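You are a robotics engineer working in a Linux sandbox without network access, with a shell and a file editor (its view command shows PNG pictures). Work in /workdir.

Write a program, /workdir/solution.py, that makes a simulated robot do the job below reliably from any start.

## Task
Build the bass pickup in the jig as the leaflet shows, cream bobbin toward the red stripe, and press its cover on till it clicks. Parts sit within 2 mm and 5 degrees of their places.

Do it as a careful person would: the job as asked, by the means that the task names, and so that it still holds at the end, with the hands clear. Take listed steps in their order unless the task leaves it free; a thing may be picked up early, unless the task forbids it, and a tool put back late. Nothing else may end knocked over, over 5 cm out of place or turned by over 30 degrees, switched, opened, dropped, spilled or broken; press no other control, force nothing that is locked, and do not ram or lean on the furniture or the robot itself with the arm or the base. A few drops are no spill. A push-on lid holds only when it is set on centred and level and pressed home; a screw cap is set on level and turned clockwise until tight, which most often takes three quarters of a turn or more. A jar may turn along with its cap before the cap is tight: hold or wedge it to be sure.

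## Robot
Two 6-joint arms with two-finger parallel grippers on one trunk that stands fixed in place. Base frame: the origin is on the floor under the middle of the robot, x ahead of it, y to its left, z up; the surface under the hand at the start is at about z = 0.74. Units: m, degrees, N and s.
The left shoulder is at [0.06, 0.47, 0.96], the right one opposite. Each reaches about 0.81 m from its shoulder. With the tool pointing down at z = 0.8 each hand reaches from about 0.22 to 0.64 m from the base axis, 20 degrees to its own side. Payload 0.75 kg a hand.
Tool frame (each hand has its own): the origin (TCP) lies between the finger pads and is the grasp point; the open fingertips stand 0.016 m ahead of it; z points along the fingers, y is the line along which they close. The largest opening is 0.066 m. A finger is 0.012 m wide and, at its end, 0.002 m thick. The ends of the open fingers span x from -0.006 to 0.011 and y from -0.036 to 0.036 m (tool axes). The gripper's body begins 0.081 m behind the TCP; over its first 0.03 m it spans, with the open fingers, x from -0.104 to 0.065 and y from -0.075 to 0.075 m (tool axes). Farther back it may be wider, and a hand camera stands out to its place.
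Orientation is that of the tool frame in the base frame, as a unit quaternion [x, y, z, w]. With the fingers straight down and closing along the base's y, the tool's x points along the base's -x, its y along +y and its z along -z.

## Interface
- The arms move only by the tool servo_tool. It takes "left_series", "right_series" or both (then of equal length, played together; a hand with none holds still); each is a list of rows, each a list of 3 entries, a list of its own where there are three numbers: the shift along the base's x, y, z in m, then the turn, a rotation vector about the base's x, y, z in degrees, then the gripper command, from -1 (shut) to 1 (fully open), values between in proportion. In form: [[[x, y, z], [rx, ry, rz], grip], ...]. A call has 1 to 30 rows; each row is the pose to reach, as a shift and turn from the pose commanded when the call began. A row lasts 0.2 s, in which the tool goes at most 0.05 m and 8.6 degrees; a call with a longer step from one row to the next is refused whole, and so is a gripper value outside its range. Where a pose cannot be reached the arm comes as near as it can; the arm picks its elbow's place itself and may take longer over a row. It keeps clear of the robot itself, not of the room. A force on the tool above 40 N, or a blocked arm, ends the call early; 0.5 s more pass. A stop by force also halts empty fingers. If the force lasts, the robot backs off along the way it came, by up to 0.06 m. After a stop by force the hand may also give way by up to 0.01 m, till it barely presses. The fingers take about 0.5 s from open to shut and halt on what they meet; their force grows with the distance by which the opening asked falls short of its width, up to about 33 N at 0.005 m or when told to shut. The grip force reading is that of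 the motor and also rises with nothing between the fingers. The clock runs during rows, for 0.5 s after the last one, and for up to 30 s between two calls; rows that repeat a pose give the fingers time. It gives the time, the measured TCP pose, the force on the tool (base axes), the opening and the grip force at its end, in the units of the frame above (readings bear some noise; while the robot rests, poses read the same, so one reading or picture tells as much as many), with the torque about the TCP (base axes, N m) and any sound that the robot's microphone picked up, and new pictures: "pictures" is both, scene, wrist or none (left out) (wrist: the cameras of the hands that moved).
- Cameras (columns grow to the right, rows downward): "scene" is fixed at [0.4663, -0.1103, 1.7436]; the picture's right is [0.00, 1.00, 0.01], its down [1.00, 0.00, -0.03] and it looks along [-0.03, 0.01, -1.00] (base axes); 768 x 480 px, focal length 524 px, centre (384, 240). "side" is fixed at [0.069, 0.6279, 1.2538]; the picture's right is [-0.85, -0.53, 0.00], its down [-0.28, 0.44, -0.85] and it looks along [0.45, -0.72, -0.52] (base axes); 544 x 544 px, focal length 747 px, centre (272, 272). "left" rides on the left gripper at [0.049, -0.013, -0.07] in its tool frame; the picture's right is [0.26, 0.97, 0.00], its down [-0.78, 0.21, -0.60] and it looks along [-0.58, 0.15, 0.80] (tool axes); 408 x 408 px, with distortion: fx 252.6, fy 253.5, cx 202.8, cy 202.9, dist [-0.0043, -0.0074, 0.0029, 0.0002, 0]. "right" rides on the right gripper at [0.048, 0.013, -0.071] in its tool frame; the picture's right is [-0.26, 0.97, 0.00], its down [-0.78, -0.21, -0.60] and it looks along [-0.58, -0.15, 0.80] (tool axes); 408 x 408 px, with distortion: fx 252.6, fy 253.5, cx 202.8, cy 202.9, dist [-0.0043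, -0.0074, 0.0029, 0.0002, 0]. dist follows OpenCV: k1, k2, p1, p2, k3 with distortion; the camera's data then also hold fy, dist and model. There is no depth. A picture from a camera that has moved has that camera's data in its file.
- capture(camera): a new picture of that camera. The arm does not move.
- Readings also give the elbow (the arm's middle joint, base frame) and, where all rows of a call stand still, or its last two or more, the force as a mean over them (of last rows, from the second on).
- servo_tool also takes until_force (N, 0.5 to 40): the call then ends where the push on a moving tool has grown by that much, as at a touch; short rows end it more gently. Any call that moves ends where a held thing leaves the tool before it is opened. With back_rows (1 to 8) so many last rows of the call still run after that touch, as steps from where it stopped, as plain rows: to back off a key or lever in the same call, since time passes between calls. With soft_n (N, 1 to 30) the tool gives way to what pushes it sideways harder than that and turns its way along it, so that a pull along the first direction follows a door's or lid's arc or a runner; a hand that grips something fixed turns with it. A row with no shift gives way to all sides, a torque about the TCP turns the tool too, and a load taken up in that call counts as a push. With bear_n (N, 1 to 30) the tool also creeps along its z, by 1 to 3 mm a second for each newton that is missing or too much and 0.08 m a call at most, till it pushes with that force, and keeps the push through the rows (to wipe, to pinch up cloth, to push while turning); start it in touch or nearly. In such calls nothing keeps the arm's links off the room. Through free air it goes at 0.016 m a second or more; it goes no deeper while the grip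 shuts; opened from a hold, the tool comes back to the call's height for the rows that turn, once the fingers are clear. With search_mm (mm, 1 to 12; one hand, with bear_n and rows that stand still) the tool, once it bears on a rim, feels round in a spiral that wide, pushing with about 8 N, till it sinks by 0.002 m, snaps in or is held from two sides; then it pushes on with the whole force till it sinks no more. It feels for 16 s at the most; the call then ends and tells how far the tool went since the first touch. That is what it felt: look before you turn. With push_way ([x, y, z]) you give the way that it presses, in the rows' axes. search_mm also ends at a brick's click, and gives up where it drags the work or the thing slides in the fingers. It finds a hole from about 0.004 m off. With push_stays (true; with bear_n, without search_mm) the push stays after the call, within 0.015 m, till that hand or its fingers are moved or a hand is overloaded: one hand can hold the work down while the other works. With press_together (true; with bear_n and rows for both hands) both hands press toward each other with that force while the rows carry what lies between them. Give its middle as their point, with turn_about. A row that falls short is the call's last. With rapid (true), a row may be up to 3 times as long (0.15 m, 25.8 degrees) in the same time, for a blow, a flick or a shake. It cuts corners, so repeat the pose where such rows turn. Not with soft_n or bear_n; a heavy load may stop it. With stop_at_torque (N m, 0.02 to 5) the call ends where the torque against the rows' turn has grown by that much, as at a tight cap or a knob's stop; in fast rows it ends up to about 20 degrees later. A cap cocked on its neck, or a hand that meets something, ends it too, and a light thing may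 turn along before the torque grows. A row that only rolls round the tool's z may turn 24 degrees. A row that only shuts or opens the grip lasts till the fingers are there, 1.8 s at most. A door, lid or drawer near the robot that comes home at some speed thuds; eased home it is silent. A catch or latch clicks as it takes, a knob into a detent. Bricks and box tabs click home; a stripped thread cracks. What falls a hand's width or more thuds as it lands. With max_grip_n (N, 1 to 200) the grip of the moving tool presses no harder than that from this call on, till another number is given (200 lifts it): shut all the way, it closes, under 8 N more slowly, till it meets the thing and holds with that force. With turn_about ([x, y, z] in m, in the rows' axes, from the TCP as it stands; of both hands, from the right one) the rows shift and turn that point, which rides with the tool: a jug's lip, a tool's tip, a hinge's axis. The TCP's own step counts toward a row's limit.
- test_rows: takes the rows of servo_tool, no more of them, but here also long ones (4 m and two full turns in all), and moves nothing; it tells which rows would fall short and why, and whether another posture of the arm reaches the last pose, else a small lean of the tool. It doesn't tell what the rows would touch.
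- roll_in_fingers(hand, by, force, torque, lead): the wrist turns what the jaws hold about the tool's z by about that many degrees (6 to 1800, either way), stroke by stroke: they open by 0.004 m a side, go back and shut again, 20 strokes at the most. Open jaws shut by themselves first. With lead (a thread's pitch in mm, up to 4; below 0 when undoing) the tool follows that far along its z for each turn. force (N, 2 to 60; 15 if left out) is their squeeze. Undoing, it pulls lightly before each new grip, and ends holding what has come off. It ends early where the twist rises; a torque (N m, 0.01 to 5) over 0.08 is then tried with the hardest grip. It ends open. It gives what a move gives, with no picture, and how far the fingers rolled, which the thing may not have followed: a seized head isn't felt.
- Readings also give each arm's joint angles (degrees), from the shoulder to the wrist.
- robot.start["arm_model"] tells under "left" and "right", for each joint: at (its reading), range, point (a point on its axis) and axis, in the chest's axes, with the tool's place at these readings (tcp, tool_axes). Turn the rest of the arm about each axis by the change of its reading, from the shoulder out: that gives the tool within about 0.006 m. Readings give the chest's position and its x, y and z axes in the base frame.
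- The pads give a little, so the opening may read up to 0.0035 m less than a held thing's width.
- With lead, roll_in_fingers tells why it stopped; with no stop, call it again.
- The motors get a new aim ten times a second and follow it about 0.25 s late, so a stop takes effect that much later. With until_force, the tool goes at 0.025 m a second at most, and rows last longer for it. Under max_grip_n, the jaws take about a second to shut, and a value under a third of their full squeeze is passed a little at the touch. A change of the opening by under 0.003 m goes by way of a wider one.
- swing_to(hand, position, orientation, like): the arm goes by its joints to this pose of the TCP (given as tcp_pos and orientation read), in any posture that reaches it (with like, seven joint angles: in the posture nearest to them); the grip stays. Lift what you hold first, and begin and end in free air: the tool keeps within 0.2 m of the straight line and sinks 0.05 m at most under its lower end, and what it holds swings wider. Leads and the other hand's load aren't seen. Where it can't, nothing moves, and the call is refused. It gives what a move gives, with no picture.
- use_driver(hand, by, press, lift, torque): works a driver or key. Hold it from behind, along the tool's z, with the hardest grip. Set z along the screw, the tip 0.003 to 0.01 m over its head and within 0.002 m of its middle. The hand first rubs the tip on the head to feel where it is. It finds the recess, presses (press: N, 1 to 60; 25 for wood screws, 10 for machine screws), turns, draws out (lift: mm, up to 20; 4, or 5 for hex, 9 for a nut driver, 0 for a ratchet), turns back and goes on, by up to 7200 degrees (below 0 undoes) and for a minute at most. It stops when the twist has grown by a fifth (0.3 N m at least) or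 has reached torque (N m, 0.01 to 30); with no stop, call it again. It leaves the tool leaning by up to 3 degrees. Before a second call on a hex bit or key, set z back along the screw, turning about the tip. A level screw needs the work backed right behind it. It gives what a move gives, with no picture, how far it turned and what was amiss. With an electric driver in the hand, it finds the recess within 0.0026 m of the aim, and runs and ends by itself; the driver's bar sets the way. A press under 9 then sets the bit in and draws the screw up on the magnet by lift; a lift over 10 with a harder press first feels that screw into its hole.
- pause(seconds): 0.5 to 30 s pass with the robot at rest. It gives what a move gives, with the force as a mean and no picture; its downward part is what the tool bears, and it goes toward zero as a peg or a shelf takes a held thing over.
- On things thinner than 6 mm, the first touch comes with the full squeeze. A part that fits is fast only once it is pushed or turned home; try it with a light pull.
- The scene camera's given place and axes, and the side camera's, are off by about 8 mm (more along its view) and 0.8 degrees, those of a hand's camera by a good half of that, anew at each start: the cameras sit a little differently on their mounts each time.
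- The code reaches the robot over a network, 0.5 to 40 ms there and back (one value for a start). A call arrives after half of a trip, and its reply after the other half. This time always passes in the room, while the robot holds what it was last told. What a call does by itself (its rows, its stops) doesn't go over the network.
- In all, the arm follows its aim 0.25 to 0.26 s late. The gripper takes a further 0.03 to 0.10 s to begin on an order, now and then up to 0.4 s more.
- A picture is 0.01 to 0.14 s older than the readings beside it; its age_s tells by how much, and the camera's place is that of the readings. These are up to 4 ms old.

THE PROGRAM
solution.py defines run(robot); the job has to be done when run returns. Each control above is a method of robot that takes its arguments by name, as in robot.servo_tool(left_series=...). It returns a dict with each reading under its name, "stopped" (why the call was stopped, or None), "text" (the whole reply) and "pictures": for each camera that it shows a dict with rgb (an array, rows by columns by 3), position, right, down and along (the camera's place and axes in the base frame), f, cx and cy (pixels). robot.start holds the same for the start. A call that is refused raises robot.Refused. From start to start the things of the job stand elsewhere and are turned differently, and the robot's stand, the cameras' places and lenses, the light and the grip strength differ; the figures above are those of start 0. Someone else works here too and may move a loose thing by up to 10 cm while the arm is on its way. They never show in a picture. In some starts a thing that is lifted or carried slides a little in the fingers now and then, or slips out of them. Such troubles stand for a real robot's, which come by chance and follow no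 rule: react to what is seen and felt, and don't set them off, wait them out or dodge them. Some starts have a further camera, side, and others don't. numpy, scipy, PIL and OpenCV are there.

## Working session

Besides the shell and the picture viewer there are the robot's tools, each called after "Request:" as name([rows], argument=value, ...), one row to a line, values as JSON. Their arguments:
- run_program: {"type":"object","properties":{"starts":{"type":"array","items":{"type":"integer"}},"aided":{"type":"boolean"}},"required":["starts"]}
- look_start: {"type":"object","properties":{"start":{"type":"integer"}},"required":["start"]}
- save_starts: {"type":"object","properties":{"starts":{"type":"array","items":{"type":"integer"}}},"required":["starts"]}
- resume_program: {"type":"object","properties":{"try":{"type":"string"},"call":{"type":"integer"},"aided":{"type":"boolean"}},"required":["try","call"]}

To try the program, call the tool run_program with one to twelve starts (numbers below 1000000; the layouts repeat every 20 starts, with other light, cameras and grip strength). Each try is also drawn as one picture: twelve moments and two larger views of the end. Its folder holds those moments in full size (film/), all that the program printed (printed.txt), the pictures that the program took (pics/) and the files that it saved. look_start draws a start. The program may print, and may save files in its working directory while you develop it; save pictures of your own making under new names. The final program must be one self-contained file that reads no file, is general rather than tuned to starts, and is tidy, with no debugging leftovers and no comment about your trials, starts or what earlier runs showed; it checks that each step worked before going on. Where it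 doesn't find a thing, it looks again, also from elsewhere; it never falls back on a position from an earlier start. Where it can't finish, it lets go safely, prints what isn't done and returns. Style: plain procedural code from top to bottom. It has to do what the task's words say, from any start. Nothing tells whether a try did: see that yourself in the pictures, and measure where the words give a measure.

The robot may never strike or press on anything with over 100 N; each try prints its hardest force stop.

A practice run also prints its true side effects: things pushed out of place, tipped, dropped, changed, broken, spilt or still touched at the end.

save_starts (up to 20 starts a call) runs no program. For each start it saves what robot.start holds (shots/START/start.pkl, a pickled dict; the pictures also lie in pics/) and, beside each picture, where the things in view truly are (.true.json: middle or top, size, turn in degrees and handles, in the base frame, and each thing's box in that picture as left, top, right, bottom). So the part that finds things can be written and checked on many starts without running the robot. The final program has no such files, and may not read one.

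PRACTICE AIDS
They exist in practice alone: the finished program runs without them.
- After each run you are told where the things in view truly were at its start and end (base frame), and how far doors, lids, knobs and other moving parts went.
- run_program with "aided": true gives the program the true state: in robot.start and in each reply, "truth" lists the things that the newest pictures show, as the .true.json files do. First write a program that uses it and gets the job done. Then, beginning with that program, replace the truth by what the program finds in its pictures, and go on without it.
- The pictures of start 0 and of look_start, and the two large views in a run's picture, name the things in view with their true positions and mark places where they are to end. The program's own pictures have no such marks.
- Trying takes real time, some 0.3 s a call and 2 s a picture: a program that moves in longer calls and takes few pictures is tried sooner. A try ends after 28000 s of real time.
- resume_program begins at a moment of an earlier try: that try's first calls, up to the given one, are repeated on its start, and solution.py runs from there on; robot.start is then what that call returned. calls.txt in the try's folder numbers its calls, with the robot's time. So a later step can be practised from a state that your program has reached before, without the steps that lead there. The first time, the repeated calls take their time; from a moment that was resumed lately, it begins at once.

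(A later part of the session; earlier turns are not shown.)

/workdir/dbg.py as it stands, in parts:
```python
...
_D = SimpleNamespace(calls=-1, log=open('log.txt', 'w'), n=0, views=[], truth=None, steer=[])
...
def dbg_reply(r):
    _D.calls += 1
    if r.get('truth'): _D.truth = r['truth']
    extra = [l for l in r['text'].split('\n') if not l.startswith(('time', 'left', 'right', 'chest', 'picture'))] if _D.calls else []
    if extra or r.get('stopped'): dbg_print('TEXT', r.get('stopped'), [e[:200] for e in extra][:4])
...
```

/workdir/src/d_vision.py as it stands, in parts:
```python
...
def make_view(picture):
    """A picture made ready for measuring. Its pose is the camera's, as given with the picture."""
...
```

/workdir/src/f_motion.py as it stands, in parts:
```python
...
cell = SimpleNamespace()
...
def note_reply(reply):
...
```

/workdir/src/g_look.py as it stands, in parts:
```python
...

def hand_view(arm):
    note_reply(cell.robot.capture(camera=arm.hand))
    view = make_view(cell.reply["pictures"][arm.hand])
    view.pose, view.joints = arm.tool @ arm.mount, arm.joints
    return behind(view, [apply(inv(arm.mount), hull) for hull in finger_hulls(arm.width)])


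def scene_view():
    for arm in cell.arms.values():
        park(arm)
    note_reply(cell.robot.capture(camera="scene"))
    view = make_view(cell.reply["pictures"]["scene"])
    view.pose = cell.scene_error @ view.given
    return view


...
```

```bash
cd /workdir && cat src/h_plan.py src/i_handle.py src/j_main.py; cat build.py dbg.py
```

```text
# ---------------------------------------------------------------- choosing grasps

BODY = np.array([(x, y, z) for x in np.linspace(-108, 70, 10) for y in np.linspace(-78, 78, 9) for z in (-76, -130)]
                + [(x, y, z) for x, z in ((68, -55), (82, -75)) for y in (-38, -19, 0, 19, 38)])


def finger_points(opening):
    return np.array([(3.5 + across * (5 + 0.28 * back) - 0.08 * back, side * (opening / 2 + y), 15.9 - back)
                     for back in (0, 3, 6, 10, 15, 20, 27, 35, 45, 60) for across in (-1, -0.5, 0, 0.5, 1)
                     for y in (0.1 * back, 2 + 0.43 * back) for side in (1, -1)])


def leaflet_room(tool):
    x, y, z = apply(tool, np.vstack([BODY, TIP])).T
    foot, low, high = cell.leaflet
    return np.maximum.reduce([0.58 * (z - TABLE) - 0.81 * (x - foot), low - y, y - high]).min()


def room(tool, opening, thing):
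    """The least distance from the hand to all that it must not touch."""
    fingers, body = apply(tool, finger_points(opening)), apply(tool, BODY) - (0, 0, 3)
    beside = np.maximum(body[:, 2] - TABLE - 70, np.minimum(body[:, 1] - cell.sides[0], cell.sides[1] + 120 - body[:, 1]) + 30)
    least = min(leaflet_room(tool) - 4, body[:, 2].min() - TABLE, beside.min())
    points = np.vstack([fingers, body[body[:, 2] < TABLE + 60]])
    for other in cell.things:
        if other is not thing and other.state in ("loose", "fixed") and norm(gap(other.pose, tool)[:2]) < 300:
            for x, y, length, width, height in other.shape.solids:
                local = apply(inv(other.pose), points) - (x, y, 0)
                least = min(least, np.maximum(np.max(abs(local[:, :2]) - (length / 2, width / 2), 1),
                                              local[:, 2] - height + 3).min())
    return least


def reach_opening(thing):
    return min(thing.shape.size[1] + 9, WIDE)


def make_grasp(thing, turn, lean, along=0.0, roll=0.0):
    """The tool's pose in the thing's frame. Lean lifts the camera over the thing; roll is about its length."""
    height = thing.shape.grip_height + 5 * abs(np.sin(np.radians(lean)))
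    if roll:
        height = thing.shape.size[2] / 2
    return shift(along, 0, height) @ spin(2, turn) @ spin(0, roll) @ spin(1, lean) @ DOWN @ shift(*-TIP)


def grasps_of(thing):
    """All the ways to hold a thing, each as (cost, grasp)."""
    if thing.shape.round:
        return [(abs(lean - 10) / 15, make_grasp(thing, turn, lean))
                for turn in range(0, 360, 15) for lean in (-15, 0, 10, 20, 27, 33, 38)]
    return [(abs(lean - 12) / 12 + abs(along) / 8, make_grasp(thing, turn, lean, along))
            for turn in (0, 180) for lean in (-20, -10, 0, 6, 12, 18, 24, 29, 34) for along in (0, -10, 10, -20, 20)]


def grasp_cost(arm, thing, pose, grasp):
    tool = pose @ grasp
    cost = max(strain(arm.hand, tool), strain(arm.hand, raised(tool)))
    if cost < np.inf:
        clear = room(tool, reach_opening(thing), thing)
        cost += 6 / clear if clear > 1 else np.inf
    return cost


def ends_either_way(thing, goal):
    return [goal @ spin(2, turn) for turn in range(0, 360, 15 if thing.shape.round else 180)]


def best_carry(thing, start, goal):
    """The cheapest way to take a thing from one pose to another in one grasp: (cost, arm, grasp, goal)."""
    best = (np.inf, None, None, None)
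    for arm in cell.arms.values():
        for cost, grasp in sorted(grasps_of(thing), key=lambda entry: entry[0]):
            if cost < best[0]:
                cost += grasp_cost(arm, thing, start, grasp)
            for end in ends_either_way(thing, goal) if cost < best[0] else []:
                if cost + strain(arm.hand, end @ grasp) < best[0]:
                    best = min(best, (cost + grasp_cost(arm, thing, end, grasp), arm, grasp, end), key=lambda way: way[0])
    return best


def resting_places(thing):
    """Free places on the table that both arms reach, the roomiest first."""
    places, (length, width, _) = [], thing.shape.size
    rim = np.array([(x, y, 0) for x in np.linspace(-length / 2, length / 2, 9) for y in (-width / 2, width / 2)])
    for x in range(290, 470, 10):
        for y in range(-160, 161, 10):
            for yaw in (0,) if thing.shape.round else range(0, 180, 30):
                place = flat(x, y, TABLE, yaw)
                clear = min(outside(apply(place, rim)[:, :2], other.pose, 0, 0, *other.shape.size[:2]).min()
                            for other in cell.things if other is not thing)
                farthest = max(norm(place[:2, 3] - shoulder(hand)[:2]) for hand in SIDE)
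                if clear > 8:
                    places.append((40 / min(clear, 45) + max(farthest - 560, 0) / 25, place))
    return [place for _, place in sorted(places, key=lambda entry: entry[0])]


def plan_carry(thing, goal):
    """The next carry toward a goal, straight there or to a resting place: (arm, grasp, where to, whether final)."""
    cost, arm, grasp, end = best_carry(thing, thing.pose, goal)
    best, tried = (cost, arm, grasp, end, True), []
    for place in resting_places(thing) if cost > 12 else []:
        if len(tried) < (6 if best[0] < np.inf else 30) and all(norm(gap(place, other)) > 25 for other in tried):
            tried.append(place)
            cost, arm, grasp, end = best_carry(thing, thing.pose, place)
            if cost + 5 < best[0]:
                best = min(best, (cost + 5 + best_carry(thing, place, goal)[0], arm, grasp, end, False), key=lambda way: way[0])
    if best[0] == np.inf:
        raise Trouble(f"no hand can get at the {thing.kind}")
    dbg_print("plan", thing.kind, round(best[0], 1), best[1].hand, to_six(best[2] @ DOWN).round(), to_six(best[3]).round(), best[4])  #DBG
    return best[1:]


# ---------------------------------------------------------------- picking and placing

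SQUEEZE = 15.0


def built():
    return things_of("jig") + cell.built


def locate(view, thing, radius=12.0):
    """Measures a loose thing near where it's thought to be; tells whether it is there."""
    guess = inv(view.pose) @ thing.pose
    if thing.shape.round:
        match = fit(view, thing.shape, sweep(view, thing.shape, guess, radius), (3, 3, 0.3, 0.01, 0.01, 0.01), (4, 2.5, 2.5))
    else:
        floors = (0, 7, 14) if thing.kind == "base plate" else (0,)
        guesses = [sweep(view, thing.shape, guess @ shift(z=z), radius, (-6, -3, 0, 3, 6)) for z in floors]
        doubt = (4, 4, 5, 8, 8, 4) if thing.kind == "base plate" else (4, 4, 0.7, 0.3, 0.3, 4)
        match = max((fit(view, thing.shape, guess, doubt, (8, 5, 3, 2.5)) for guess in guesses), key=lambda match: match.found)
    dbg_fit("locate " + thing.kind, view, [(thing.shape, match.pose)], match, to_six(inv(thing.pose) @ view.pose @ match.pose))  #DBG
    if match.share > 0.5:
        thing.pose = view.pose @ match.pose
    return match.share > 0.5


def track_jig(arm, view):
    """Sets the jig's pose, with all that is built in it, to what this view shows."""
    jig = built()[0]
    if arm.held:
        view = behind(view, [apply(inv(arm.mount) @ arm.hold, box_corners(0, 0, *arm.held.shape.size))], 3)
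    whole = joined(built(), jig.pose, view)
    match = fit(view, whole, sweep(view, whole, inv(view.pose) @ jig.pose, 4), (2, 2, 0.7, 0.25, 0.25, 0.7), (5, 3, 2, 2))
    change = view.pose @ match.pose @ inv(jig.pose)
    dbg_fit("jig", view, [(whole, match.pose)], match, to_six(inv(jig.pose) @ change @ jig.pose))  #DBG
    if match.found > 25:
        for thing in built():
            thing.pose = change @ thing.pose


def pick(arm, thing, grasp):
    arm.opening = WIDE
    travel(arm, shift(z=40) @ thing.pose @ grasp)
    if not locate(hand_view(arm), thing):
        raise Trouble(f"the {thing.kind} isn't where it was")
    goal = thing.pose @ grasp
    arm.opening = reach_opening(thing)
    glide(arm, [shift(z=thing.shape.size[2] - thing.shape.grip_height + 6) @ goal], 10)
    settle(arm, shift(z=thing.shape.size[2] - thing.shape.grip_height + 2) @ goal, 1.5)
    glide(arm, [shift(z=2) @ goal], 4)
    settle(arm, goal, 0.6, tries=6)
    set_opening(arm, 0, max_grip_n=SQUEEZE)
    arm.hold = inv(arm.tool) @ thing.pose
    arm.held, thing.state = thing, "held"
    dbg_print("gripped", arm.width, cell.reply[arm.hand + "_grasp_force"], to_six(grasp @ arm.hold))  #DBG
    glide(arm, [shift(z=10) @ arm.tool], 5)


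def check_hold(arm, view):
    """Measures how the held thing sits in the fingers."""
    thing = arm.held
    doubt = (1.5, 0.7, 1, 2, 3, 1.5) if not thing.shape.round else (1, 1, 0.5, 2, 2, 0.01)
    match = fit(view, thing.shape, inv(arm.mount) @ arm.hold, doubt, (8, 5, 3, 2.5))
    dbg_fit("hold " + thing.kind, view, [(thing.shape, match.pose)], match, to_six(inv(arm.hold) @ arm.mount @ match.pose))  #DBG
    arm.hold = arm.mount @ match.pose


def insert(arm, goal, depth):
    """Lowers the held thing by depth to where the tool is at goal, feeling about where it catches."""
    half, blocked = arm.held.shape.size[0] / 2, 0
    settle(arm, shift(z=depth + 1.2) @ goal, 0.25, half, 10)
    height = -tip_error(arm, goal)[2]
    for _ in range(40):
        radius, angle = 0.35 * np.sqrt(max(blocked - 1, 0)), 2.4 * blocked
        aim = shift(radius * np.cos(angle), radius * np.sin(angle), max(height - 1.5, -1.5)) @ goal
        steer(arm, aim)
        last, height = height, -tip_error(arm, goal)[2]
        blocked = blocked + 1 if last - height < 0.3 else 0
        if height < -0.8 or (height < 1.2 and blocked > 1):
            return True
    return False


def let_go(arm):
    thing = arm.held
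    thing.pose, thing.state, arm.held = arm.tool @ arm.hold, "loose", None
    set_opening(arm, thing.shape.size[1] + 6)
    glide(arm, [shift(z=12) @ arm.tool], 5)


def seat(arm, place, depth):
    """Sets the held thing into its place, given in the jig's frame."""
    thing, jig = arm.held, built()[0]
    travel(arm, shift(z=depth + 25) @ jig.pose @ place @ inv(arm.hold))
    for height in (depth + 3, None):
        view = hand_view(arm)
        check_hold(arm, view)
        track_jig(arm, view)
        if height:
            glide(arm, [shift(z=height + 3) @ jig.pose @ place @ inv(arm.hold)], 6)
            settle(arm, shift(z=height) @ jig.pose @ place @ inv(arm.hold), 1.0)
    dbg_print("insert", insert(arm, jig.pose @ place @ inv(arm.hold), depth))
    view = hand_view(arm)  #DBG
    check_hold(arm, view)  #DBG
    track_jig(arm, view)  #DBG
    let_go(arm)
    arm.opening = WIDE
    glide(arm, [shift(z=35) @ arm.tool])
    view = hand_view(arm)
    track_jig(arm, behind(view, [apply(inv(view.pose), hull_of(thing))]))
    match = fit(view, thing.shape, inv(view.pose) @ jig.pose @ place, (2, 2, 2, 2, 2, 2))
    off = to_six(inv(jig.pose @ place) @ view.pose @ match.pose)
    dbg_fit("seated " + thing.kind, view, [(thing.shape, match.pose)], match, off)  #DBG
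    match = fit(view, thing.shape, inv(view.pose) @ jig.pose @ place, (2, 2, 0.05, 0.05, 0.05, 2))
    thing.pose, thing.state = view.pose @ match.pose, "built"
    cell.built.append(thing)


def set_down(arm, place):
    goal = place @ inv(arm.hold)
    travel(arm, shift(z=25) @ goal)
    glide(arm, [shift(z=4) @ goal], 6)
    settle(arm, shift(z=-0.5) @ goal, 0.5, tries=4)
    let_go(arm)


def bring(thing, base, offset, depth):
    jig = built()[0]
    for _ in range(3):
        dbg_mark(thing.kind)  #DBG
        arm, grasp, end, final = plan_carry(thing, base.pose @ offset)
        place = inv(jig.pose) @ end
        pick(arm, thing, grasp)
        if final:
            return seat(arm, place, depth)
        set_down(arm, end)


# ---------------------------------------------------------------- the job

def prepare():
    scene = scene_view()
    cell.ground, cell.sides, cell.leaflet = spot_surroundings(scene)
    survey([scene])
    calibrate(scene)
    scene.pose = cell.scene_error @ scene.given
    cell.ground, cell.sides, cell.leaflet = spot_surroundings(scene)
    survey([scene])


def run(robot):
    vars(cell).update(robot=robot, arms={hand: make_arm(hand) for hand in ("left", "right")}, things=[], built=[],
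                      scene_error=np.eye(4))
    note_reply(robot.start)
    for arm in cell.arms.values():
        lose_step(arm)
    if not dbg_resume():  #DBG
        prepare()
    steps = [("base plate", "jig", shift(z=16.8), 4.6), ("ferrite bar", "base plate", shift(z=1.6), 6),
             ("spacer", "base plate", shift(0, -18.2, 1.6), 6), ("spacer", "base plate", shift(0, 18.2, 1.6), 6),
             ("black bobbin", "base plate", shift(0, -11.3, 7.6), 8), ("cream bobbin", "base plate", shift(0, 11.3, 7.6), 8)]
    steps += [("silver pole", "black bobbin", shift(17 * i, 0, -6), 18.5) for i in range(-2, 3)]
    for kind, base, offset, depth in steps[len(cell.built):DBG_STEPS]:
        loose = [thing for thing in things_of(kind) if thing.state == "loose"]
        bring(min(loose, key=lambda thing: thing.pose[1, 3]), things_of(base)[0], offset, depth)
import glob,sys,base64,zlib,re
from common import rdir
# build.py final | build.py STEPS [run start call]
src=''.join(open(f).read() for f in sorted(glob.glob('/workdir/src/*.py')))
if sys.argv[1]=='final':
    src=''.join(l for l in src.splitlines(True) if not l.rstrip().endswith('#DBG')).rstrip()+'\n';assert 'dbg' not in src.lower()
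else:
    st,call='',0
    if len(sys.argv)>2:
        call=int(sys.argv[4]);st=base64.b64encode(zlib.compress(open(rdir(int(sys.argv[2]),sys.argv[3])+f'/state{call}.pkl','rb').read())).decode()
    src+=open('/workdir/dbg.py').read()+f'DBG_STEPS={sys.argv[1]}\nDBG_CALL={call}\nDBG_STATE="{st}"\n'
compile(src,'solution.py','exec');open('/workdir/solution.py','w').write(src)

# ---- development only
import pickle, traceback, time, base64, zlib
np.set_printoptions(suppress=True, linewidth=220, precision=2)
_D = SimpleNamespace(calls=-1, log=open('log.txt', 'w'), n=0, views=[], truth=None, steer=[])
def dbg_print(*a):
    print(f"[{_D.calls} t{cell.reply['time']:.0f}]", *a, file=_D.log, flush=True)
def dbg_reply(r):
    _D.calls += 1
    if r.get('truth'): _D.truth = r['truth']
    extra = [l for l in r['text'].split('\n') if not l.startswith(('time', 'left', 'right', 'chest', 'picture'))] if _D.calls else []
    if extra or r.get('stopped'): dbg_print('TEXT', r.get('stopped'), [e[:200] for e in extra][:4])
def dbg_steer(arm, goal, step, lead, before):
    _D.steer.append((_D.calls, arm.hand, step, lead, before, arm.joints, tip_error(arm, goal), arm.bias, cell.reply[arm.hand + '_wrist_force']))
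    dbg_print('  st', tip_error(arm, goal), 'z%.1f' % (tip_of(arm.tool)[2] - TABLE), 'lead', lead[1:3], 'F', cell.reply[arm.hand + '_wrist_force'], 'w', arm.width)
def dbg_fit(tag, view, items, match, off=''):
    _D.n += 1
    dbg_print(f'#{_D.n}', tag, f'{match.found}/{match.seen}', off)
    _D.views.append((_D.n, tag, view.lens, view.pose, np.packbits(view.hidden), [(s.edges.astype(np.float32), s.size, s.round, M) for s, M in items], _D.truth))
def dbg_survey(views):
    for v in views: dbg_fit('survey', v, [(t.shape, inv(v.pose) @ t.pose) for t in cell.things], SimpleNamespace(found=0, seen=0))
    dbg_print('survey', *[f'{t.kind[:6]}({t.pose[0,3]:.0f},{t.pose[1,3]:.0f},{yaw_of(t.pose):.0f}):{t.score:.2f}' for t in cell.things if t.state == 'loose'])
def dbg_cal(sightings, marks, match):
    for arm in cell.arms.values(): dbg_print('cal', arm.hand, arm.offsets, arm.base, to_six(inv(make_arm(arm.hand).mount) @ arm.mount))
    R = np.array([to_six(inv(true_pose(a, j) @ a.mount @ s) @ m.pose) for a, j, m, s, r in sightings])
    dbg_print('cal resid', len(R), abs(R).max(0), 'scene', match.found, match.seen, [to_six(m.pose)[[0, 1, 5]] for m in marks])
def dbg_mark(tag):
    dbg_print('MARK', tag)
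    pickle.dump({k: v for k, v in vars(cell).items() if k not in ('robot', 'reply')}, open(f'state{_D.calls}.pkl', 'wb'))
def dbg_resume():
    if not DBG_STATE or cell.reply['time'] < 1: return False
    vars(cell).update(pickle.loads(zlib.decompress(base64.b64decode(DBG_STATE))))
    for t in cell.things: t.shape = SHAPES[t.kind]
    for a in cell.arms.values():
        for k, v in vars(make_arm(a.hand)).items(): vars(a).setdefault(k, v)
    note_reply(cell.reply); _D.calls = DBG_CALL
    return True
_run = run
def run(robot):
    try: _run(robot)
    except Exception: dbg_print(traceback.format_exc()); print(traceback.format_exc()[-400:])
    dbg_mark('end')
    pickle.dump(_D.views, open('views.pkl', 'wb')); pickle.dump(_D.steer, open('steer.pkl', 'wb'))
```

```bash
cd /workdir && python - <<'E'
import re
s=open('src/g_look.py').read()
s=s.replace('''def hand_view(arm):
    note_reply(cell.robot.capture(camera=arm.hand))
    view = make_view(cell.reply["pictures"][arm.hand])
''','''def take_view(camera):
    dbg_count()  #DBG
    return make_view(cell.robot.capture(camera=camera)["pictures"][camera])


def hand_view(arm):
    view = take_view(arm.hand)
''').replace('''    note_reply(cell.robot.capture(camera="scene"))
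    view = make_view(cell.reply["pictures"]["scene"])
''','''    view = take_view("scene")
''')
open('src/g_look.py','w').write(s)
s=open('dbg.py').read()
s=s.replace("def dbg_reply(r):","def dbg_count():\n    _D.calls += 1\ndef dbg_reply(r):")
open('dbg.py','w').write(s)
E
python build.py 3; cat sv.py common.py lib.py
```

```text
# sv.py RUN START 'regex or a-b or n,n' cols scale [crop x0,y0,x1,y1]
from lib import *
import sys,re
def views(run,s):
    out={}
    for n,tag,lens,pose,hid,items,tr in rlog(run,s,'views.pkl'):
        v=make_view(lens);v.pose=pose;v.hidden=np.unpackbits(hid)[:v.hidden.size].reshape(v.hidden.shape);v.tag=tag;v.truth=tr
        v.items=[(SimpleNamespace(edges=e.astype(float),size=sz,round=r),M) for e,sz,r,M in items];out[n]=v
    return out
if __name__=='__main__':
    V=views(int(sys.argv[1]),sys.argv[2]);a=sys.argv[3];k=float(sys.argv[5])
    if re.fullmatch(r'[\d,-]+',a): ns=[n for p in a.split(',') for n in range(int(p.split('-')[0]),int(p.split('-')[-1])+1) if n in V]
    else: ns=[n for n in V if re.match(a,V[n].tag)]
    x0,y0,x1,y1=[int(k*int(t)) for t in (sys.argv[6] if len(sys.argv)>6 else '0,0,408,408').split(',')]
    ims=[]
    for n in ns:
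        v=V[n];im=drawfit(v,v.items,k,.75)
        ims.append((im if im.shape[0]==im.shape[1] else cv2.resize(im,(int(408*k),)*2,interpolation=cv2.INTER_AREA))[y0:y1,x0:x1])
    sheet('a',ims,int(sys.argv[4]),1,[f'{n} {V[n].tag}' for n in ns])
import pickle, json, numpy as np, cv2
from PIL import Image
def load(s): return pickle.load(open(f'/workdir/shots/{s}/start.pkl','rb'))
def truth(s): return json.load(open(f'/workdir/shots/{s}/pics/000_scene.true.json'))['things']
def save(n,a): Image.fromarray(np.clip(a,0,255).astype(np.uint8)).save(f'/workdir/v/{n}.png')
def up(a,k,m=cv2.INTER_CUBIC): return cv2.resize(a,None,fx=k,fy=k,interpolation=m)
def proj(c,P):
    d=np.asarray(P,float)-c['position']
    z=d@c['along']; x=d@c['right']/z; y=d@c['down']/z
    if 'dist' in c:
        k1,k2,p1,p2,k3=c['dist']; r=x*x+y*y; s=1+k1*r+k2*r*r+k3*r**3
        x,y=x*s+2*p1*x*y+p2*(r+2*x*x), y*s+p1*(r+2*y*y)+2*p2*x*y
    return np.stack([c['f']*x+c['cx'],c.get('fy',c['f'])*y+c['cy']],-1)
def rect(c,z,x0=0.25,x1=0.72,y0=-0.52,y1=0.42,res=0.0018):
    xs=np.arange(x1,x0,-res); ys=np.arange(y1,y0,-res)
    X,Y=np.meshgrid(xs,ys,indexing='ij')
    uv=proj(c,np.stack([X,Y,X*0+z],-1)).astype(np.float32)
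    return cv2.remap(c['rgb'],uv[...,0]-.5,uv[...,1]-.5,cv2.INTER_CUBIC)
def sheet(name,ims,cols=3,k=1.0,labels=None):
    ims=[up(a,k) if k!=1 else a.copy() for a in ims]
    if labels:
        for a,l in zip(ims,labels): cv2.putText(a,str(l),(4,16),0,.5,(255,255,0),1)
    while len(ims)%cols: ims.append(ims[0]*0)
    save(name,np.vstack([np.hstack(ims[i:i+cols]) for i in range(0,len(ims),cols)]))
def rlog(run,n='log.pkl'):
    import glob
    return pickle.load(open(glob.glob(f'/workdir/runs/{run:03d}_*')[0]+'/'+n,'rb'))
def bytag(run): return {l['tag']:l for l in rlog(run)}
def pic(l): return l['r']['pictures'][l['h']]
def gam(a,g=0.6): return (255*(a/255.)**g).astype(np.uint8)
def plot(name,series,w=1500,h=170):
    out=[]
    for lab,ys in series:
        a=np.full((h,w,3),255,np.uint8);ys=[np.asarray(y,float) for y in ys];lo=min(np.nanmin(y) for y in ys);hi=max(np.nanmax(y) for y in ys)+1e-9
        for y,col in zip(ys,[(0,0,200),(220,0,0),(0,150,0),(200,140,0),(150,0,150),(0,150,150)]):
            P=np.c_[np.linspace(50,w-5,len(y)),h-8-(y-lo)/(hi-lo)*(h-16)];P=P[np.isfinite(P[:,1])]
            cv2.polylines(a,[(P*16).astype(np.int32)],False,col,1,cv2.LINE_AA,4)
        if lo<0<hi: z=int(h-8+lo/(hi-lo)*(h-16)); a[z,50::3]=150
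        for t,y in((f'{hi:.2f}',14),(f'{lo:.2f}',h-6),(lab,h//2)): cv2.putText(a,t,(2,y),0,.42,(0,0,0),1)
        a[-1]=0;out.append(a)
    save(name,np.vstack(out))
def scat(name,items,cols=3,w=500,h=330):
    out=[]
    for lab,sets in items:
        a=np.full((h,w,3),255,np.uint8);X=np.concatenate([s[0] for s in sets]);Y=np.concatenate([s[1] for s in sets])
        x0,x1,y0,y1=X.min(),X.max()+1e-9,Y.min(),Y.max()+1e-9
        fx=lambda x:int(10+(x-x0)/(x1-x0)*(w-20));fy=lambda y:int(h-10-(y-y0)/(y1-y0)*(h-20))
        cv2.line(a,(fx(0),0),(fx(0),h),(200,200,200));cv2.line(a,(0,fy(0)),(w,fy(0)),(200,200,200))
        for (xs,ys),col in zip(sets,[(0,0,200),(220,0,0),(0,150,0),(200,140,0),(150,0,150),(0,150,150)]):
            for x,y in zip(xs,ys): cv2.circle(a,(fx(x),fy(y)),1,col,-1)
        cv2.putText(a,f'{lab} x[{x0:.2f},{x1:.2f}] y[{y0:.2f},{y1:.2f}]',(4,14),0,.45,(0,0,0),1);a[-1]=0;a[:,-1]=0;out.append(a)
    sheet(name,out,cols)
def rdir(run,s='*'):
    import glob
    return sorted(glob.glob(f'/workdir/runs/{run:03d}_start{s}' ) or glob.glob(f'/workdir/runs/{run:03d}_*'))[0]
def rlog(run,s='*',n='log.pkl'): return pickle.load(open(rdir(run,s)+'/'+n,'rb'))
import glob as _g
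for _f in sorted(_g.glob('/workdir/src/*.py')): exec(compile(open(_f).read(),_f,'exec'))
from common import *
np.set_printoptions(suppress=True,linewidth=200,precision=2)
def drawfit(view,items,k=2,g=1):
    a=np.ascontiguousarray(gam(cv2.resize(view.lens['rgb'],None,fx=k,fy=k,interpolation=cv2.INTER_CUBIC),g))
    for sh,M in items:
        E=showing_edges(sh,M);uv,n=edge_pixels(view,E,M);q,_,vis,ok=seek_edges(view,E,M,2.5)
        for p,pq,o,v in zip(uv,q,ok,vis):
            if v: cv2.circle(a,tuple(int(round(16*((t+.5)*k-.5))) for t in p),12,(0,255,0) if o and norm(p-pq)<.8 else (0,80,255),-1,cv2.LINE_AA,4)
    return a
```

Request:
run_program(starts=[7,1,3], aided=true)

```text
start 7: the program ran to its end; ended at 57 s after 27 calls; force stops 0; side effects: none; picture: runs/013_start7/film.png
truly, at the start (base frame, m): pickup base plate middle [0.394, -0.363, 0.762], turned -80.0 degrees; ferrite bar middle [0.455, -0.352, 0.757], turned -80.0 degrees; spacer strip middle [0.49, -0.346, 0.757], turned -80.0 degrees; spacer strip middle [0.52, -0.341, 0.757], turned -80.0 degrees; cream bobbin middle [0.644, 0.172, 0.746], turned 56.0 degrees; gold pole piece middle [0.435, -0.047, 0.752], turned -76.0 degrees; gold pole piece middle [0.392, 0.184, 0.752], turned 57.0 degrees; gold pole piece middle [0.536, 0.129, 0.752], turned -138.0 degrees; gold pole piece middle [0.558, -0.268, 0.752], turned -23.0 degrees; gold pole piece middle [0.525, 0.033, 0.752], turned 128.0 degrees; black bobbin middle [0.429, -0.222, 0.746], turned 89.0 degrees; silver pole piece middle [0.348, 0.158, 0.752], turned -19.0 degrees; silver pole piece middle [0.559, -0.031, 0.752], turned -33.0 degrees; silver pole piece middle [0.436, -0.1, 0.752], turned 66.0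 degrees; silver pole piece middle [0.384, -0.113, 0.752], turned -131.0 degrees; silver pole piece middle [0.483, -0.028, 0.752], turned -69.0 degrees
truly, at the end (base frame, m): pickup base plate middle [0.394, -0.363, 0.762], turned -80.0 degrees; ferrite bar middle [0.455, -0.352, 0.757], turned -80.0 degrees; spacer strip middle [0.49, -0.346, 0.757], turned -80.0 degrees; spacer strip middle [0.52, -0.341, 0.757], turned -80.0 degrees; cream bobbin middle [0.644, 0.172, 0.746], turned 56.0 degrees; gold pole piece middle [0.435, -0.047, 0.752], turned -76.0 degrees; gold pole piece middle [0.392, 0.184, 0.752], turned 57.0 degrees; gold pole piece middle [0.536, 0.129, 0.752], turned -138.0 degrees; gold pole piece middle [0.558, -0.268, 0.752], turned -23.0 degrees; gold pole piece middle [0.525, 0.033, 0.752], turned 128.0 degrees; black bobbin middle [0.429, -0.222, 0.746], turned 89.0 degrees; silver pole piece middle [0.348, 0.158, 0.752], turned -19.0 degrees; silver pole piece middle [0.559, -0.031, 0.752], turned -33.0 degrees; silver pole piece middle [0.436, -0.1, 0.752], turned 66.0 degrees; silver pole piece middle [0.384, -0.113, 0.752], turned -131.0 degrees; silver pole piece middle [0.483, -0.028, 0.752], turned -69.0 degrees
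^^^^^^^^^^^^^^^^^^^^^^^^^^^^^^^^^^^^^^^^^^^^^^^^^^^^^^^^^^^^^^^^^
  File "solution.py", line 1090, in bring
    arm, grasp, end, final = plan_carry(thing, base.pose @ offset)
                             ~~~~~~~~~~^^^^^^^^^^^^^^^^^^^^^^^^^^^
  File "solution.py", line 956, in plan_carry
    raise Trouble(f"no hand can get at the {thing.kind}")
<run_path>.Trouble: no hand can get at the base plate

start 1: the program ran to its end; ended at 68 s after 33 calls; force stops 0; side effects: none; picture: runs/013_start1/film.png
truly, at the start (base frame, m): pickup base plate middle [0.343, -0.271, 0.762], turned -75.0 degrees; ferrite bar middle [0.403, -0.256, 0.757], turned -75.0 degrees; spacer strip middle [0.437, -0.247, 0.757], turned -75.0 degrees; spacer strip middle [0.467, -0.239, 0.757], turned -75.0 degrees; cream bobbin middle [0.433, 0.313, 0.746], turned 32.0 degrees; gold pole piece middle [0.288, 0.022, 0.752], turned 17.0 degrees; gold pole piece middle [0.552, 0.017, 0.752], turned -53.0 degrees; gold pole piece middle [0.289, -0.041, 0.752], turned 151.0 degrees; gold pole piece middle [0.347, -0.058, 0.752], turned 89.0 degrees; gold pole piece middle [0.396, -0.085, 0.752], turned -179.0 degrees; black bobbin middle [0.486, 0.148, 0.746], turned -68.0 degrees; silver pole piece middle [0.377, -0.001, 0.752], turned -157.0 degrees; silver pole piece middle [0.538, 0.202, 0.752], turned 103.0 degrees; silver pole piece middle [0.464, 0.225, 0.752], turned 180.0 degrees; silver pole piece middle [0.401, 0.028, 0.752], turned -89.0 degrees; silver pole piece middle [0.375, -0.035, 0.752], turned -56.0 degrees
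truly, at the end (base frame, m): pickup base plate middle [0.343, -0.271, 0.762], turned -75.0 degrees; ferrite bar middle [0.403, -0.256, 0.757], turned -75.0 degrees; spacer strip middle [0.437, -0.247, 0.757], turned -75.0 degrees; spacer strip middle [0.467, -0.239, 0.757], turned -75.0 degrees; cream bobbin middle [0.433, 0.313, 0.746], turned 32.0 degrees; gold pole piece middle [0.288, 0.022, 0.752], turned 17.0 degrees; gold pole piece middle [0.552, 0.017, 0.752], turned -53.0 degrees; gold pole piece middle [0.289, -0.041, 0.752], turned 151.0 degrees; gold pole piece middle [0.347, -0.058, 0.752], turned 89.0 degrees; gold pole piece middle [0.396, -0.085, 0.752], turned -179.0 degrees; black bobbin middle [0.486, 0.148, 0.746], turned -68.0 degrees; silver pole piece middle [0.377, -0.001, 0.752], turned -157.0 degrees; silver pole piece middle [0.538, 0.202, 0.752], turned 103.0 degrees; silver pole piece middle [0.464, 0.225, 0.752], turned 180.0 degrees; silver pole piece middle [0.401, 0.028, 0.752], turned -89.0 degrees; silver pole piece middle [0.375, -0.035, 0.752], turned -56.0 degrees
^^^^^^^^^^^^^^^^^^^^^^^^^^^^^^^^^^^^^^^^^^^^^^^^^^^^^^^^^^^^^^^^^
  File "solution.py", line 1090, in bring
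    arm, grasp, end, final = plan_carry(thing, base.pose @ offset)
                             ~~~~~~~~~~^^^^^^^^^^^^^^^^^^^^^^^^^^^
  File "solution.py", line 956, in plan_carry
    raise Trouble(f"no hand can get at the {thing.kind}")
<run_path>.Trouble: no hand can get at the base plate

start 3: the program ran to its end; ended at 72 s after 33 calls; force stops 0; side effects: none; picture: runs/013_start3/film.png
truly, at the start (base frame, m): pickup base plate middle [0.395, -0.305, 0.762], turned -81.0 degrees; ferrite bar middle [0.456, -0.295, 0.757], turned -81.0 degrees; spacer strip middle [0.491, -0.29, 0.757], turned -81.0 degrees; spacer strip middle [0.522, -0.285, 0.757], turned -81.0 degrees; cream bobbin middle [0.471, 0.057, 0.746], turned -16.0 degrees; gold pole piece middle [0.568, 0.022, 0.752], turned -80.0 degrees; gold pole piece middle [0.29, -0.12, 0.752], turned -165.0 degrees; gold pole piece middle [0.446, 0.183, 0.752], turned 165.0 degrees; gold pole piece middle [0.305, -0.04, 0.752], turned -30.0 degrees; gold pole piece middle [0.439, 0.105, 0.752], turned -60.0 degrees; black bobbin middle [0.549, 0.211, 0.746], turned 44.0 degrees; silver pole piece middle [0.564, 0.116, 0.752], turned -106.0 degrees; silver pole piece middle [0.296, 0.152, 0.752], turned -92.0 degrees; silver pole piece middle [0.45, 0.21, 0.752], turned 36.0 degrees; silver pole piece middle [0.282, 0.049, 0.752], turned -101.0 degrees; silver pole piece middle [0.369, -0.041, 0.752], turned 35.0 degrees
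truly, at the end (base frame, m): pickup base plate middle [0.395, -0.305, 0.762], turned -81.0 degrees; ferrite bar middle [0.456, -0.295, 0.757], turned -81.0 degrees; spacer strip middle [0.491, -0.29, 0.757], turned -81.0 degrees; spacer strip middle [0.522, -0.285, 0.757], turned -81.0 degrees; cream bobbin middle [0.471, 0.057, 0.746], turned -16.0 degrees; gold pole piece middle [0.568, 0.022, 0.752], turned -80.0 degrees; gold pole piece middle [0.29, -0.12, 0.752], turned -165.0 degrees; gold pole piece middle [0.446, 0.183, 0.752], turned 165.0 degrees; gold pole piece middle [0.305, -0.04, 0.752], turned -30.0 degrees; gold pole piece middle [0.439, 0.105, 0.752], turned -60.0 degrees; black bobbin middle [0.549, 0.211, 0.746], turned 44.0 degrees; silver pole piece middle [0.564, 0.116, 0.752], turned -106.0 degrees; silver pole piece middle [0.296, 0.152, 0.752], turned -92.0 degrees; silver pole piece middle [0.45, 0.21, 0.752], turned 36.0 degrees; silver pole piece middle [0.282, 0.049, 0.752], turned -101.0 degrees; silver pole piece middle [0.369, -0.041, 0.752], turned 35.0 degrees
^^^^^^^^^^^^^^^^^^^^^^^^^^^^^^^^^^^^^^^^^^^^^^^^^^^^^^^^^^^^^^^^^
  File "solution.py", line 1090, in bring
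    arm, grasp, end, final = plan_carry(thing, base.pose @ offset)
                             ~~~~~~~~~~^^^^^^^^^^^^^^^^^^^^^^^^^^^
  File "solution.py", line 956, in plan_carry
    raise Trouble(f"no hand can get at the {thing.kind}")
<run_path>.Trouble: no hand can get at the base plate
```

```bash
cd /workdir && cut -c1-420 runs/013_start7/log.txt | head -70; grep -E "cal |survey" runs/013_start1/log.txt runs/013_start3/log.txt | cut -c1-330
```

```text
[5 t6] #1 survey 0/0 
[5 t6] survey jig(535,-140,90):0.86 holder(425,70,90):0.96 cover(594,-359,89):0.99 base p(401,-366,100):0.91 rack(457,-354,10):0.57 cream (652,172,56):0.83 spacer(498,-347,100):0.98 spacer(529,-341,100):0.97 ferrit(464,-352,100):0.89 black (438,-222,89):0.87 silver(444,-100,0):1.05 silver(490,-28,0):1.05 silver(392,-114,0):1.05 silver(356,158,0):1.04 silver(400,184,0):1.03 gold p(566,-268,0):1.02 gold p(534,34,0):0.9
[7 t14] #2 fingers 97/98 
[7 t14] #3 cal 173/173 
[9 t18] #4 fingers 97/98 
[9 t18] #5 cal 178/178 
[11 t22] #6 fingers 84/98 
[11 t22] #7 cal 186/194 
[13 t25] #8 fingers 88/98 
[13 t25] #9 cal 184/185 
[16 t33] #10 fingers 97/98 
[16 t33] #11 cal 154/154 
[18 t38] #12 fingers 95/98 
[18 t38] #13 cal 159/169 
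[21 t45] #14 fingers 97/98 
[21 t45] #15 cal 150/154 
[23 t50] #16 fingers 94/98 
[23 t50] #17 cal 144/180 
[25 t53] #18 fingers 85/98 
[25 t53] #19 cal 188/188 
[27 t57] #20 fingers 90/98 
[27 t57] #21 cal 194/194 
[27 t57] cal left [ 1.39 -0.14 -0.49 -3.14  0.36 -0.92] [ 0.01  0.44 -2.39] [-1.1  -0.58 -4.15 -0.13  0.67  0.79]
[27 t57] cal right [-2.45 -0.02 -0.18  5.41  0.71  2.  ] [ 0.03 -0.44 -0.36] [-2.75 -0.14 -7.65 -0.4   0.15  0.49]
[27 t57] cal resid 10 [0.65 0.72 0.99 1.22 1.02 0.62] scene 341 376 [array([ 529.66, -142.03,   90.13]), array([422.18,  70.58,  90.19])]
[27 t57] #22 survey 0/0 
[27 t57] survey cover(586,-360,88):0.98 base p(394,-364,99):0.90 rack(449,-354,9):0.54 cream (651,171,56):0.82 spacer(521,-342,99):0.98 spacer(491,-347,99):0.98 ferrit(457,-352,99):0.90 black (432,-222,88):0.87 silver(486,-30,0):1.05 silver(388,-114,0):1.05 silver(440,-102,0):1.04 silver(354,158,0):1.04 silver(398,184,0):1.03 gold p(560,-270,0):1.01 gold p(530,32,0):0.98 gold p(542,128,0):0.95 gold p(620,126,0):0.59
[27 t57] MARK base plate
[27 t57] Traceback (most recent call last):
  File "solution.py", line 1166, in run
    try: _run(robot)
         ~~~~^^^^^^^
  File "solution.py", line 1124, in run
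    bring(min(loose, key=lambda thing: thing.pose[1, 3]), things_of(base)[0], offset, depth)
    ~~~~~^^^^^^^^^^^^^^^^^^^^^^^^^^^^^^^^^^^^^^^^^^^^^^^^^^^^^^^^^^^^^^^^^^^^^^^^^^^^^^^^^^^
  File "solution.py", line 1090, in bring
    arm, grasp, end, final = plan_carry(thing, base.pose @ offset)
                             ~~~~~~~~~~^^^^^^^^^^^^^^^^^^^^^^^^^^^
  File "solution.py", line 956, in plan_carry
    raise Trouble(f"no hand can get at the {thing.kind}")
<run_path>.Trouble: no hand can get at the base plate

[27 t57] MARK end
runs/013_start1/log.txt:[5 t6] #1 survey 0/0 
runs/013_start1/log.txt:[5 t6] survey jig(471,-39,90):0.94 holder(359,171,90):0.94 cover(357,-155,-2):0.94 base p(339,-275,105):0.87 rack(390,-258,15):0.57 cream (425,314,32):0.89 spacer(432,-248,105):0.98 spacer(462,-240,105):0.98 ferrit(397,-257,105):0.95 black (478,149,112):0.70 silver(368,-34,0):1.01 silver(370,0,0):0.99 sil
runs/013_start1/log.txt:[7 t12] #3 cal 162/181 
runs/013_start1/log.txt:[9 t16] #5 cal 142/179 
runs/013_start1/log.txt:[11 t20] #7 cal 175/194 
runs/013_start1/log.txt:[13 t23] #9 cal 175/194 
runs/013_start1/log.txt:[15 t27] #11 cal 165/165 
runs/013_start1/log.txt:[17 t31] #13 cal 182/194 
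runs/013_start1/log.txt:[20 t38] #15 cal 164/179 
runs/013_start1/log.txt:[22 t42] #17 cal 149/162 
runs/013_start1/log.txt:[24 t46] #19 cal 170/170 
runs/013_start1/log.txt:[26 t49] #21 cal 186/186 
runs/013_start1/log.txt:[31 t66] #23 cal 155/185 
runs/013_start1/log.txt:[33 t68] #25 cal 164/185 
runs/013_start1/log.txt:[33 t68] cal left [-0.26 -0.22  0.42  0.69 -2.55  0.72] [-0.14  0.44 -1.24] [ 2.2  -3.08  2.89 -0.46  0.45 -0.23]
runs/013_start1/log.txt:[33 t68] cal right [-1.18  1.08 -1.18  1.41  1.08 -3.11] [ 0.04 -0.42  1.6 ] [ 3.89 -1.29  3.75  0.09 -0.28 -0.38]
runs/013_start1/log.txt:[33 t68] cal resid 12 [3.43 2.18 3.8  0.84 0.47 1.03] scene 372 372 [array([482.32, -40.9 ,  89.81]), array([372.42, 170.02,  89.93])]
runs/013_start1/log.txt:[33 t68] #26 survey 0/0 
runs/013_start1/log.txt:[33 t68] survey cover(368,-156,-2):0.95 base p(350,-275,104):0.87 rack(401,-259,15):0.57 cream (439,313,32):0.89 spacer(443,-249,104):0.98 spacer(473,-241,104):0.98 ferrit(408,-257,105):0.96 black (491,147,112):0.70 silver(380,-36,0):1.01 silver(382,-2,0):0.99 silver(406,28,0):0.97 silver(598,-246,0):0.92
runs/013_start3/log.txt:[5 t6] #1 survey 0/0 
runs/013_start3/log.txt:[5 t6] survey jig(497,-105,90):0.84 holder(386,106,90):0.96 cover(390,-148,61):0.97 base p(414,-327,99):0.92 rack(471,-314,9):0.49 cream (491,43,164):0.88 spacer(543,-303,99):0.98 spacer(512,-308,99):0.98 ferrit(478,-311,99):0.92 black (568,198,44):0.89 silver(388,-56,0):1.04 silver(470,196,0):1.03 silver
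runs/013_start3/log.txt:[7 t13] #3 cal 163/165 
runs/013_start3/log.txt:[9 t18] #5 cal 183/187 
runs/013_start3/log.txt:[11 t22] #7 cal 159/163 
runs/013_start3/log.txt:[13 t26] #9 cal 191/194 
runs/013_start3/log.txt:[17 t38] #11 cal 179/179 
runs/013_start3/log.txt:[19 t41] #13 cal 186/186 
runs/013_start3/log.txt:[22 t48] #15 cal 161/163 
runs/013_start3/log.txt:[24 t53] #17 cal 171/171 
runs/013_start3/log.txt:[27 t61] #19 cal 152/152 
runs/013_start3/log.txt:[29 t65] #21 cal 151/184 
runs/013_start3/log.txt:[31 t69] #23 cal 177/194 
runs/013_start3/log.txt:[33 t72] #25 cal 177/194 
runs/013_start3/log.txt:[33 t72] cal left [-1.04  0.35 -0.22  3.97 -0.02  0.04] [ 0.06 -1.56 -0.04] [ 4.53  2.75  4.72  0.19  0.25 -0.08]
runs/013_start3/log.txt:[33 t72] cal right [-0.12 -0.07  0.18  0.11 -0.57 -2.62] [0.08 1.31 0.12] [-0.6   2.48 -2.68  0.28 -0.45  0.3 ]
runs/013_start3/log.txt:[33 t72] cal resid 12 [0.77 0.83 0.78 1.18 1.21 0.72] scene 368 372 [array([478.98, -87.97,  89.97]), array([368.74, 122.17,  89.96])]
runs/013_start3/log.txt:[33 t72] #26 survey 0/0 
runs/013_start3/log.txt:[33 t72] survey cover(372,-130,61):0.98 base p(395,-308,99):0.92 rack(452,-295,9):0.50 cream (473,59,164):0.88 spacer(524,-284,99):0.98 spacer(493,-289,99):0.98 ferrit(459,-293,99):0.93 black (551,213,44):0.89 silver(372,-40,0):1.04 silver(452,212,0):1.04 silver(566,118,0):1.04 silver(298,154,0):1.03 silv
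```

View /workdir/runs/013_start7/film.png

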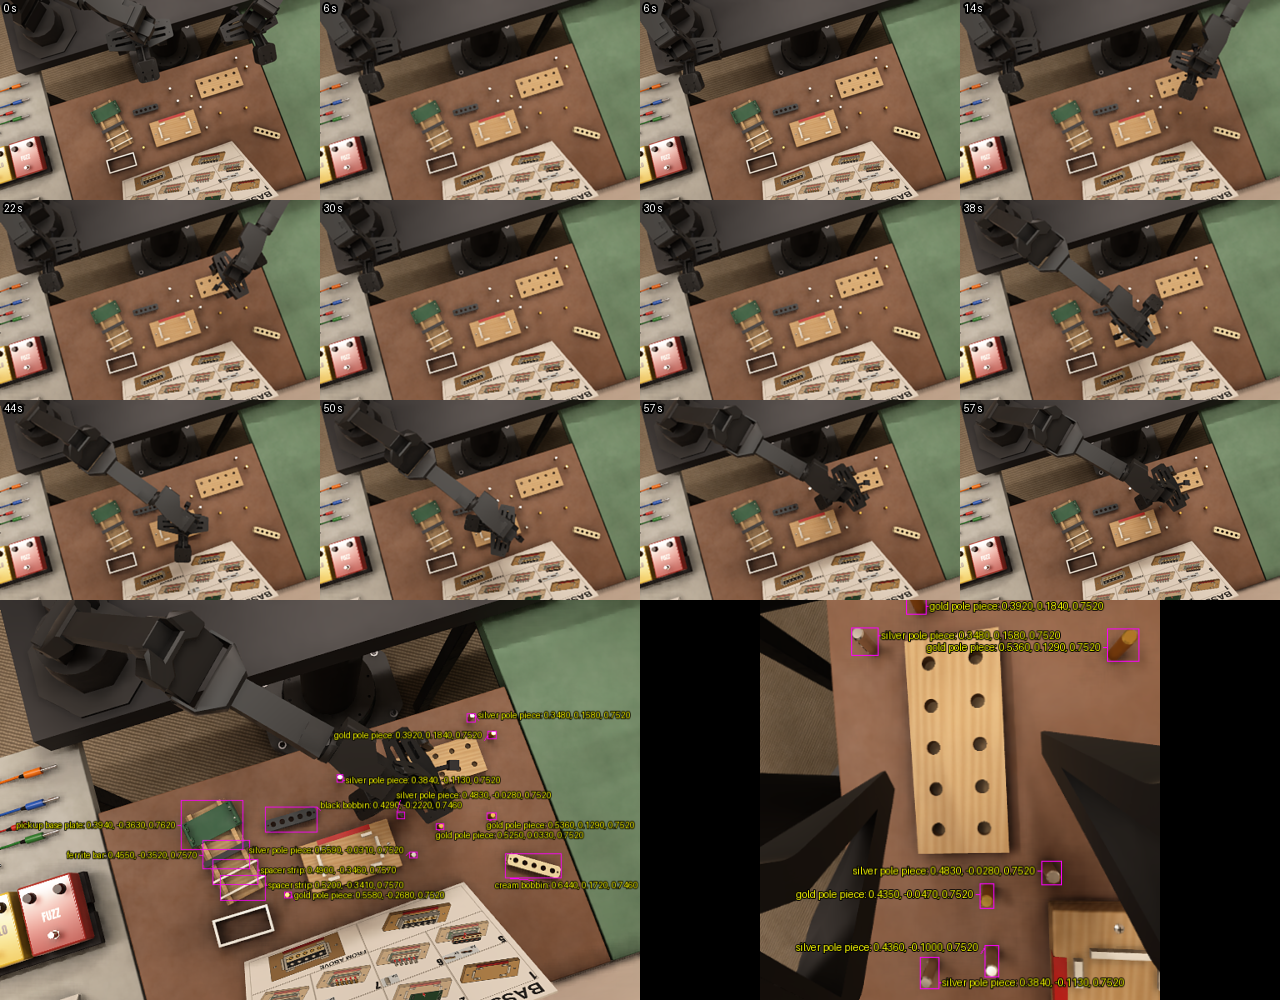

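```bash
cd /workdir && python - <<'E'
s=open('dbg.py').read()
s=s.replace("for s, M in items], _D.truth))","for s, M in items], (_D.truth, getattr(view, 'joints', None), getattr(view, 'hand', None), {k: v for k, v in cell.reply.items() if k not in ('pictures', 'truth', 'text')})))")
open('dbg.py','w').write(s)
s=open('src/g_look.py').read()
s=s.replace("view.pose, view.joints = arm.tool @ arm.mount, arm.joints\n","view.pose, view.joints = arm.tool @ arm.mount, arm.joints\n    view.hand = arm.hand  #DBG\n")
open('src/g_look.py','w').write(s)
s=open('sv.py').read()
s=s.replace("v.truth=tr","v.truth,v.joints,v.hand,v.reply=tr")
open('sv.py','w').write(s)
E
python build.py 0
```

```text
(no output)
```

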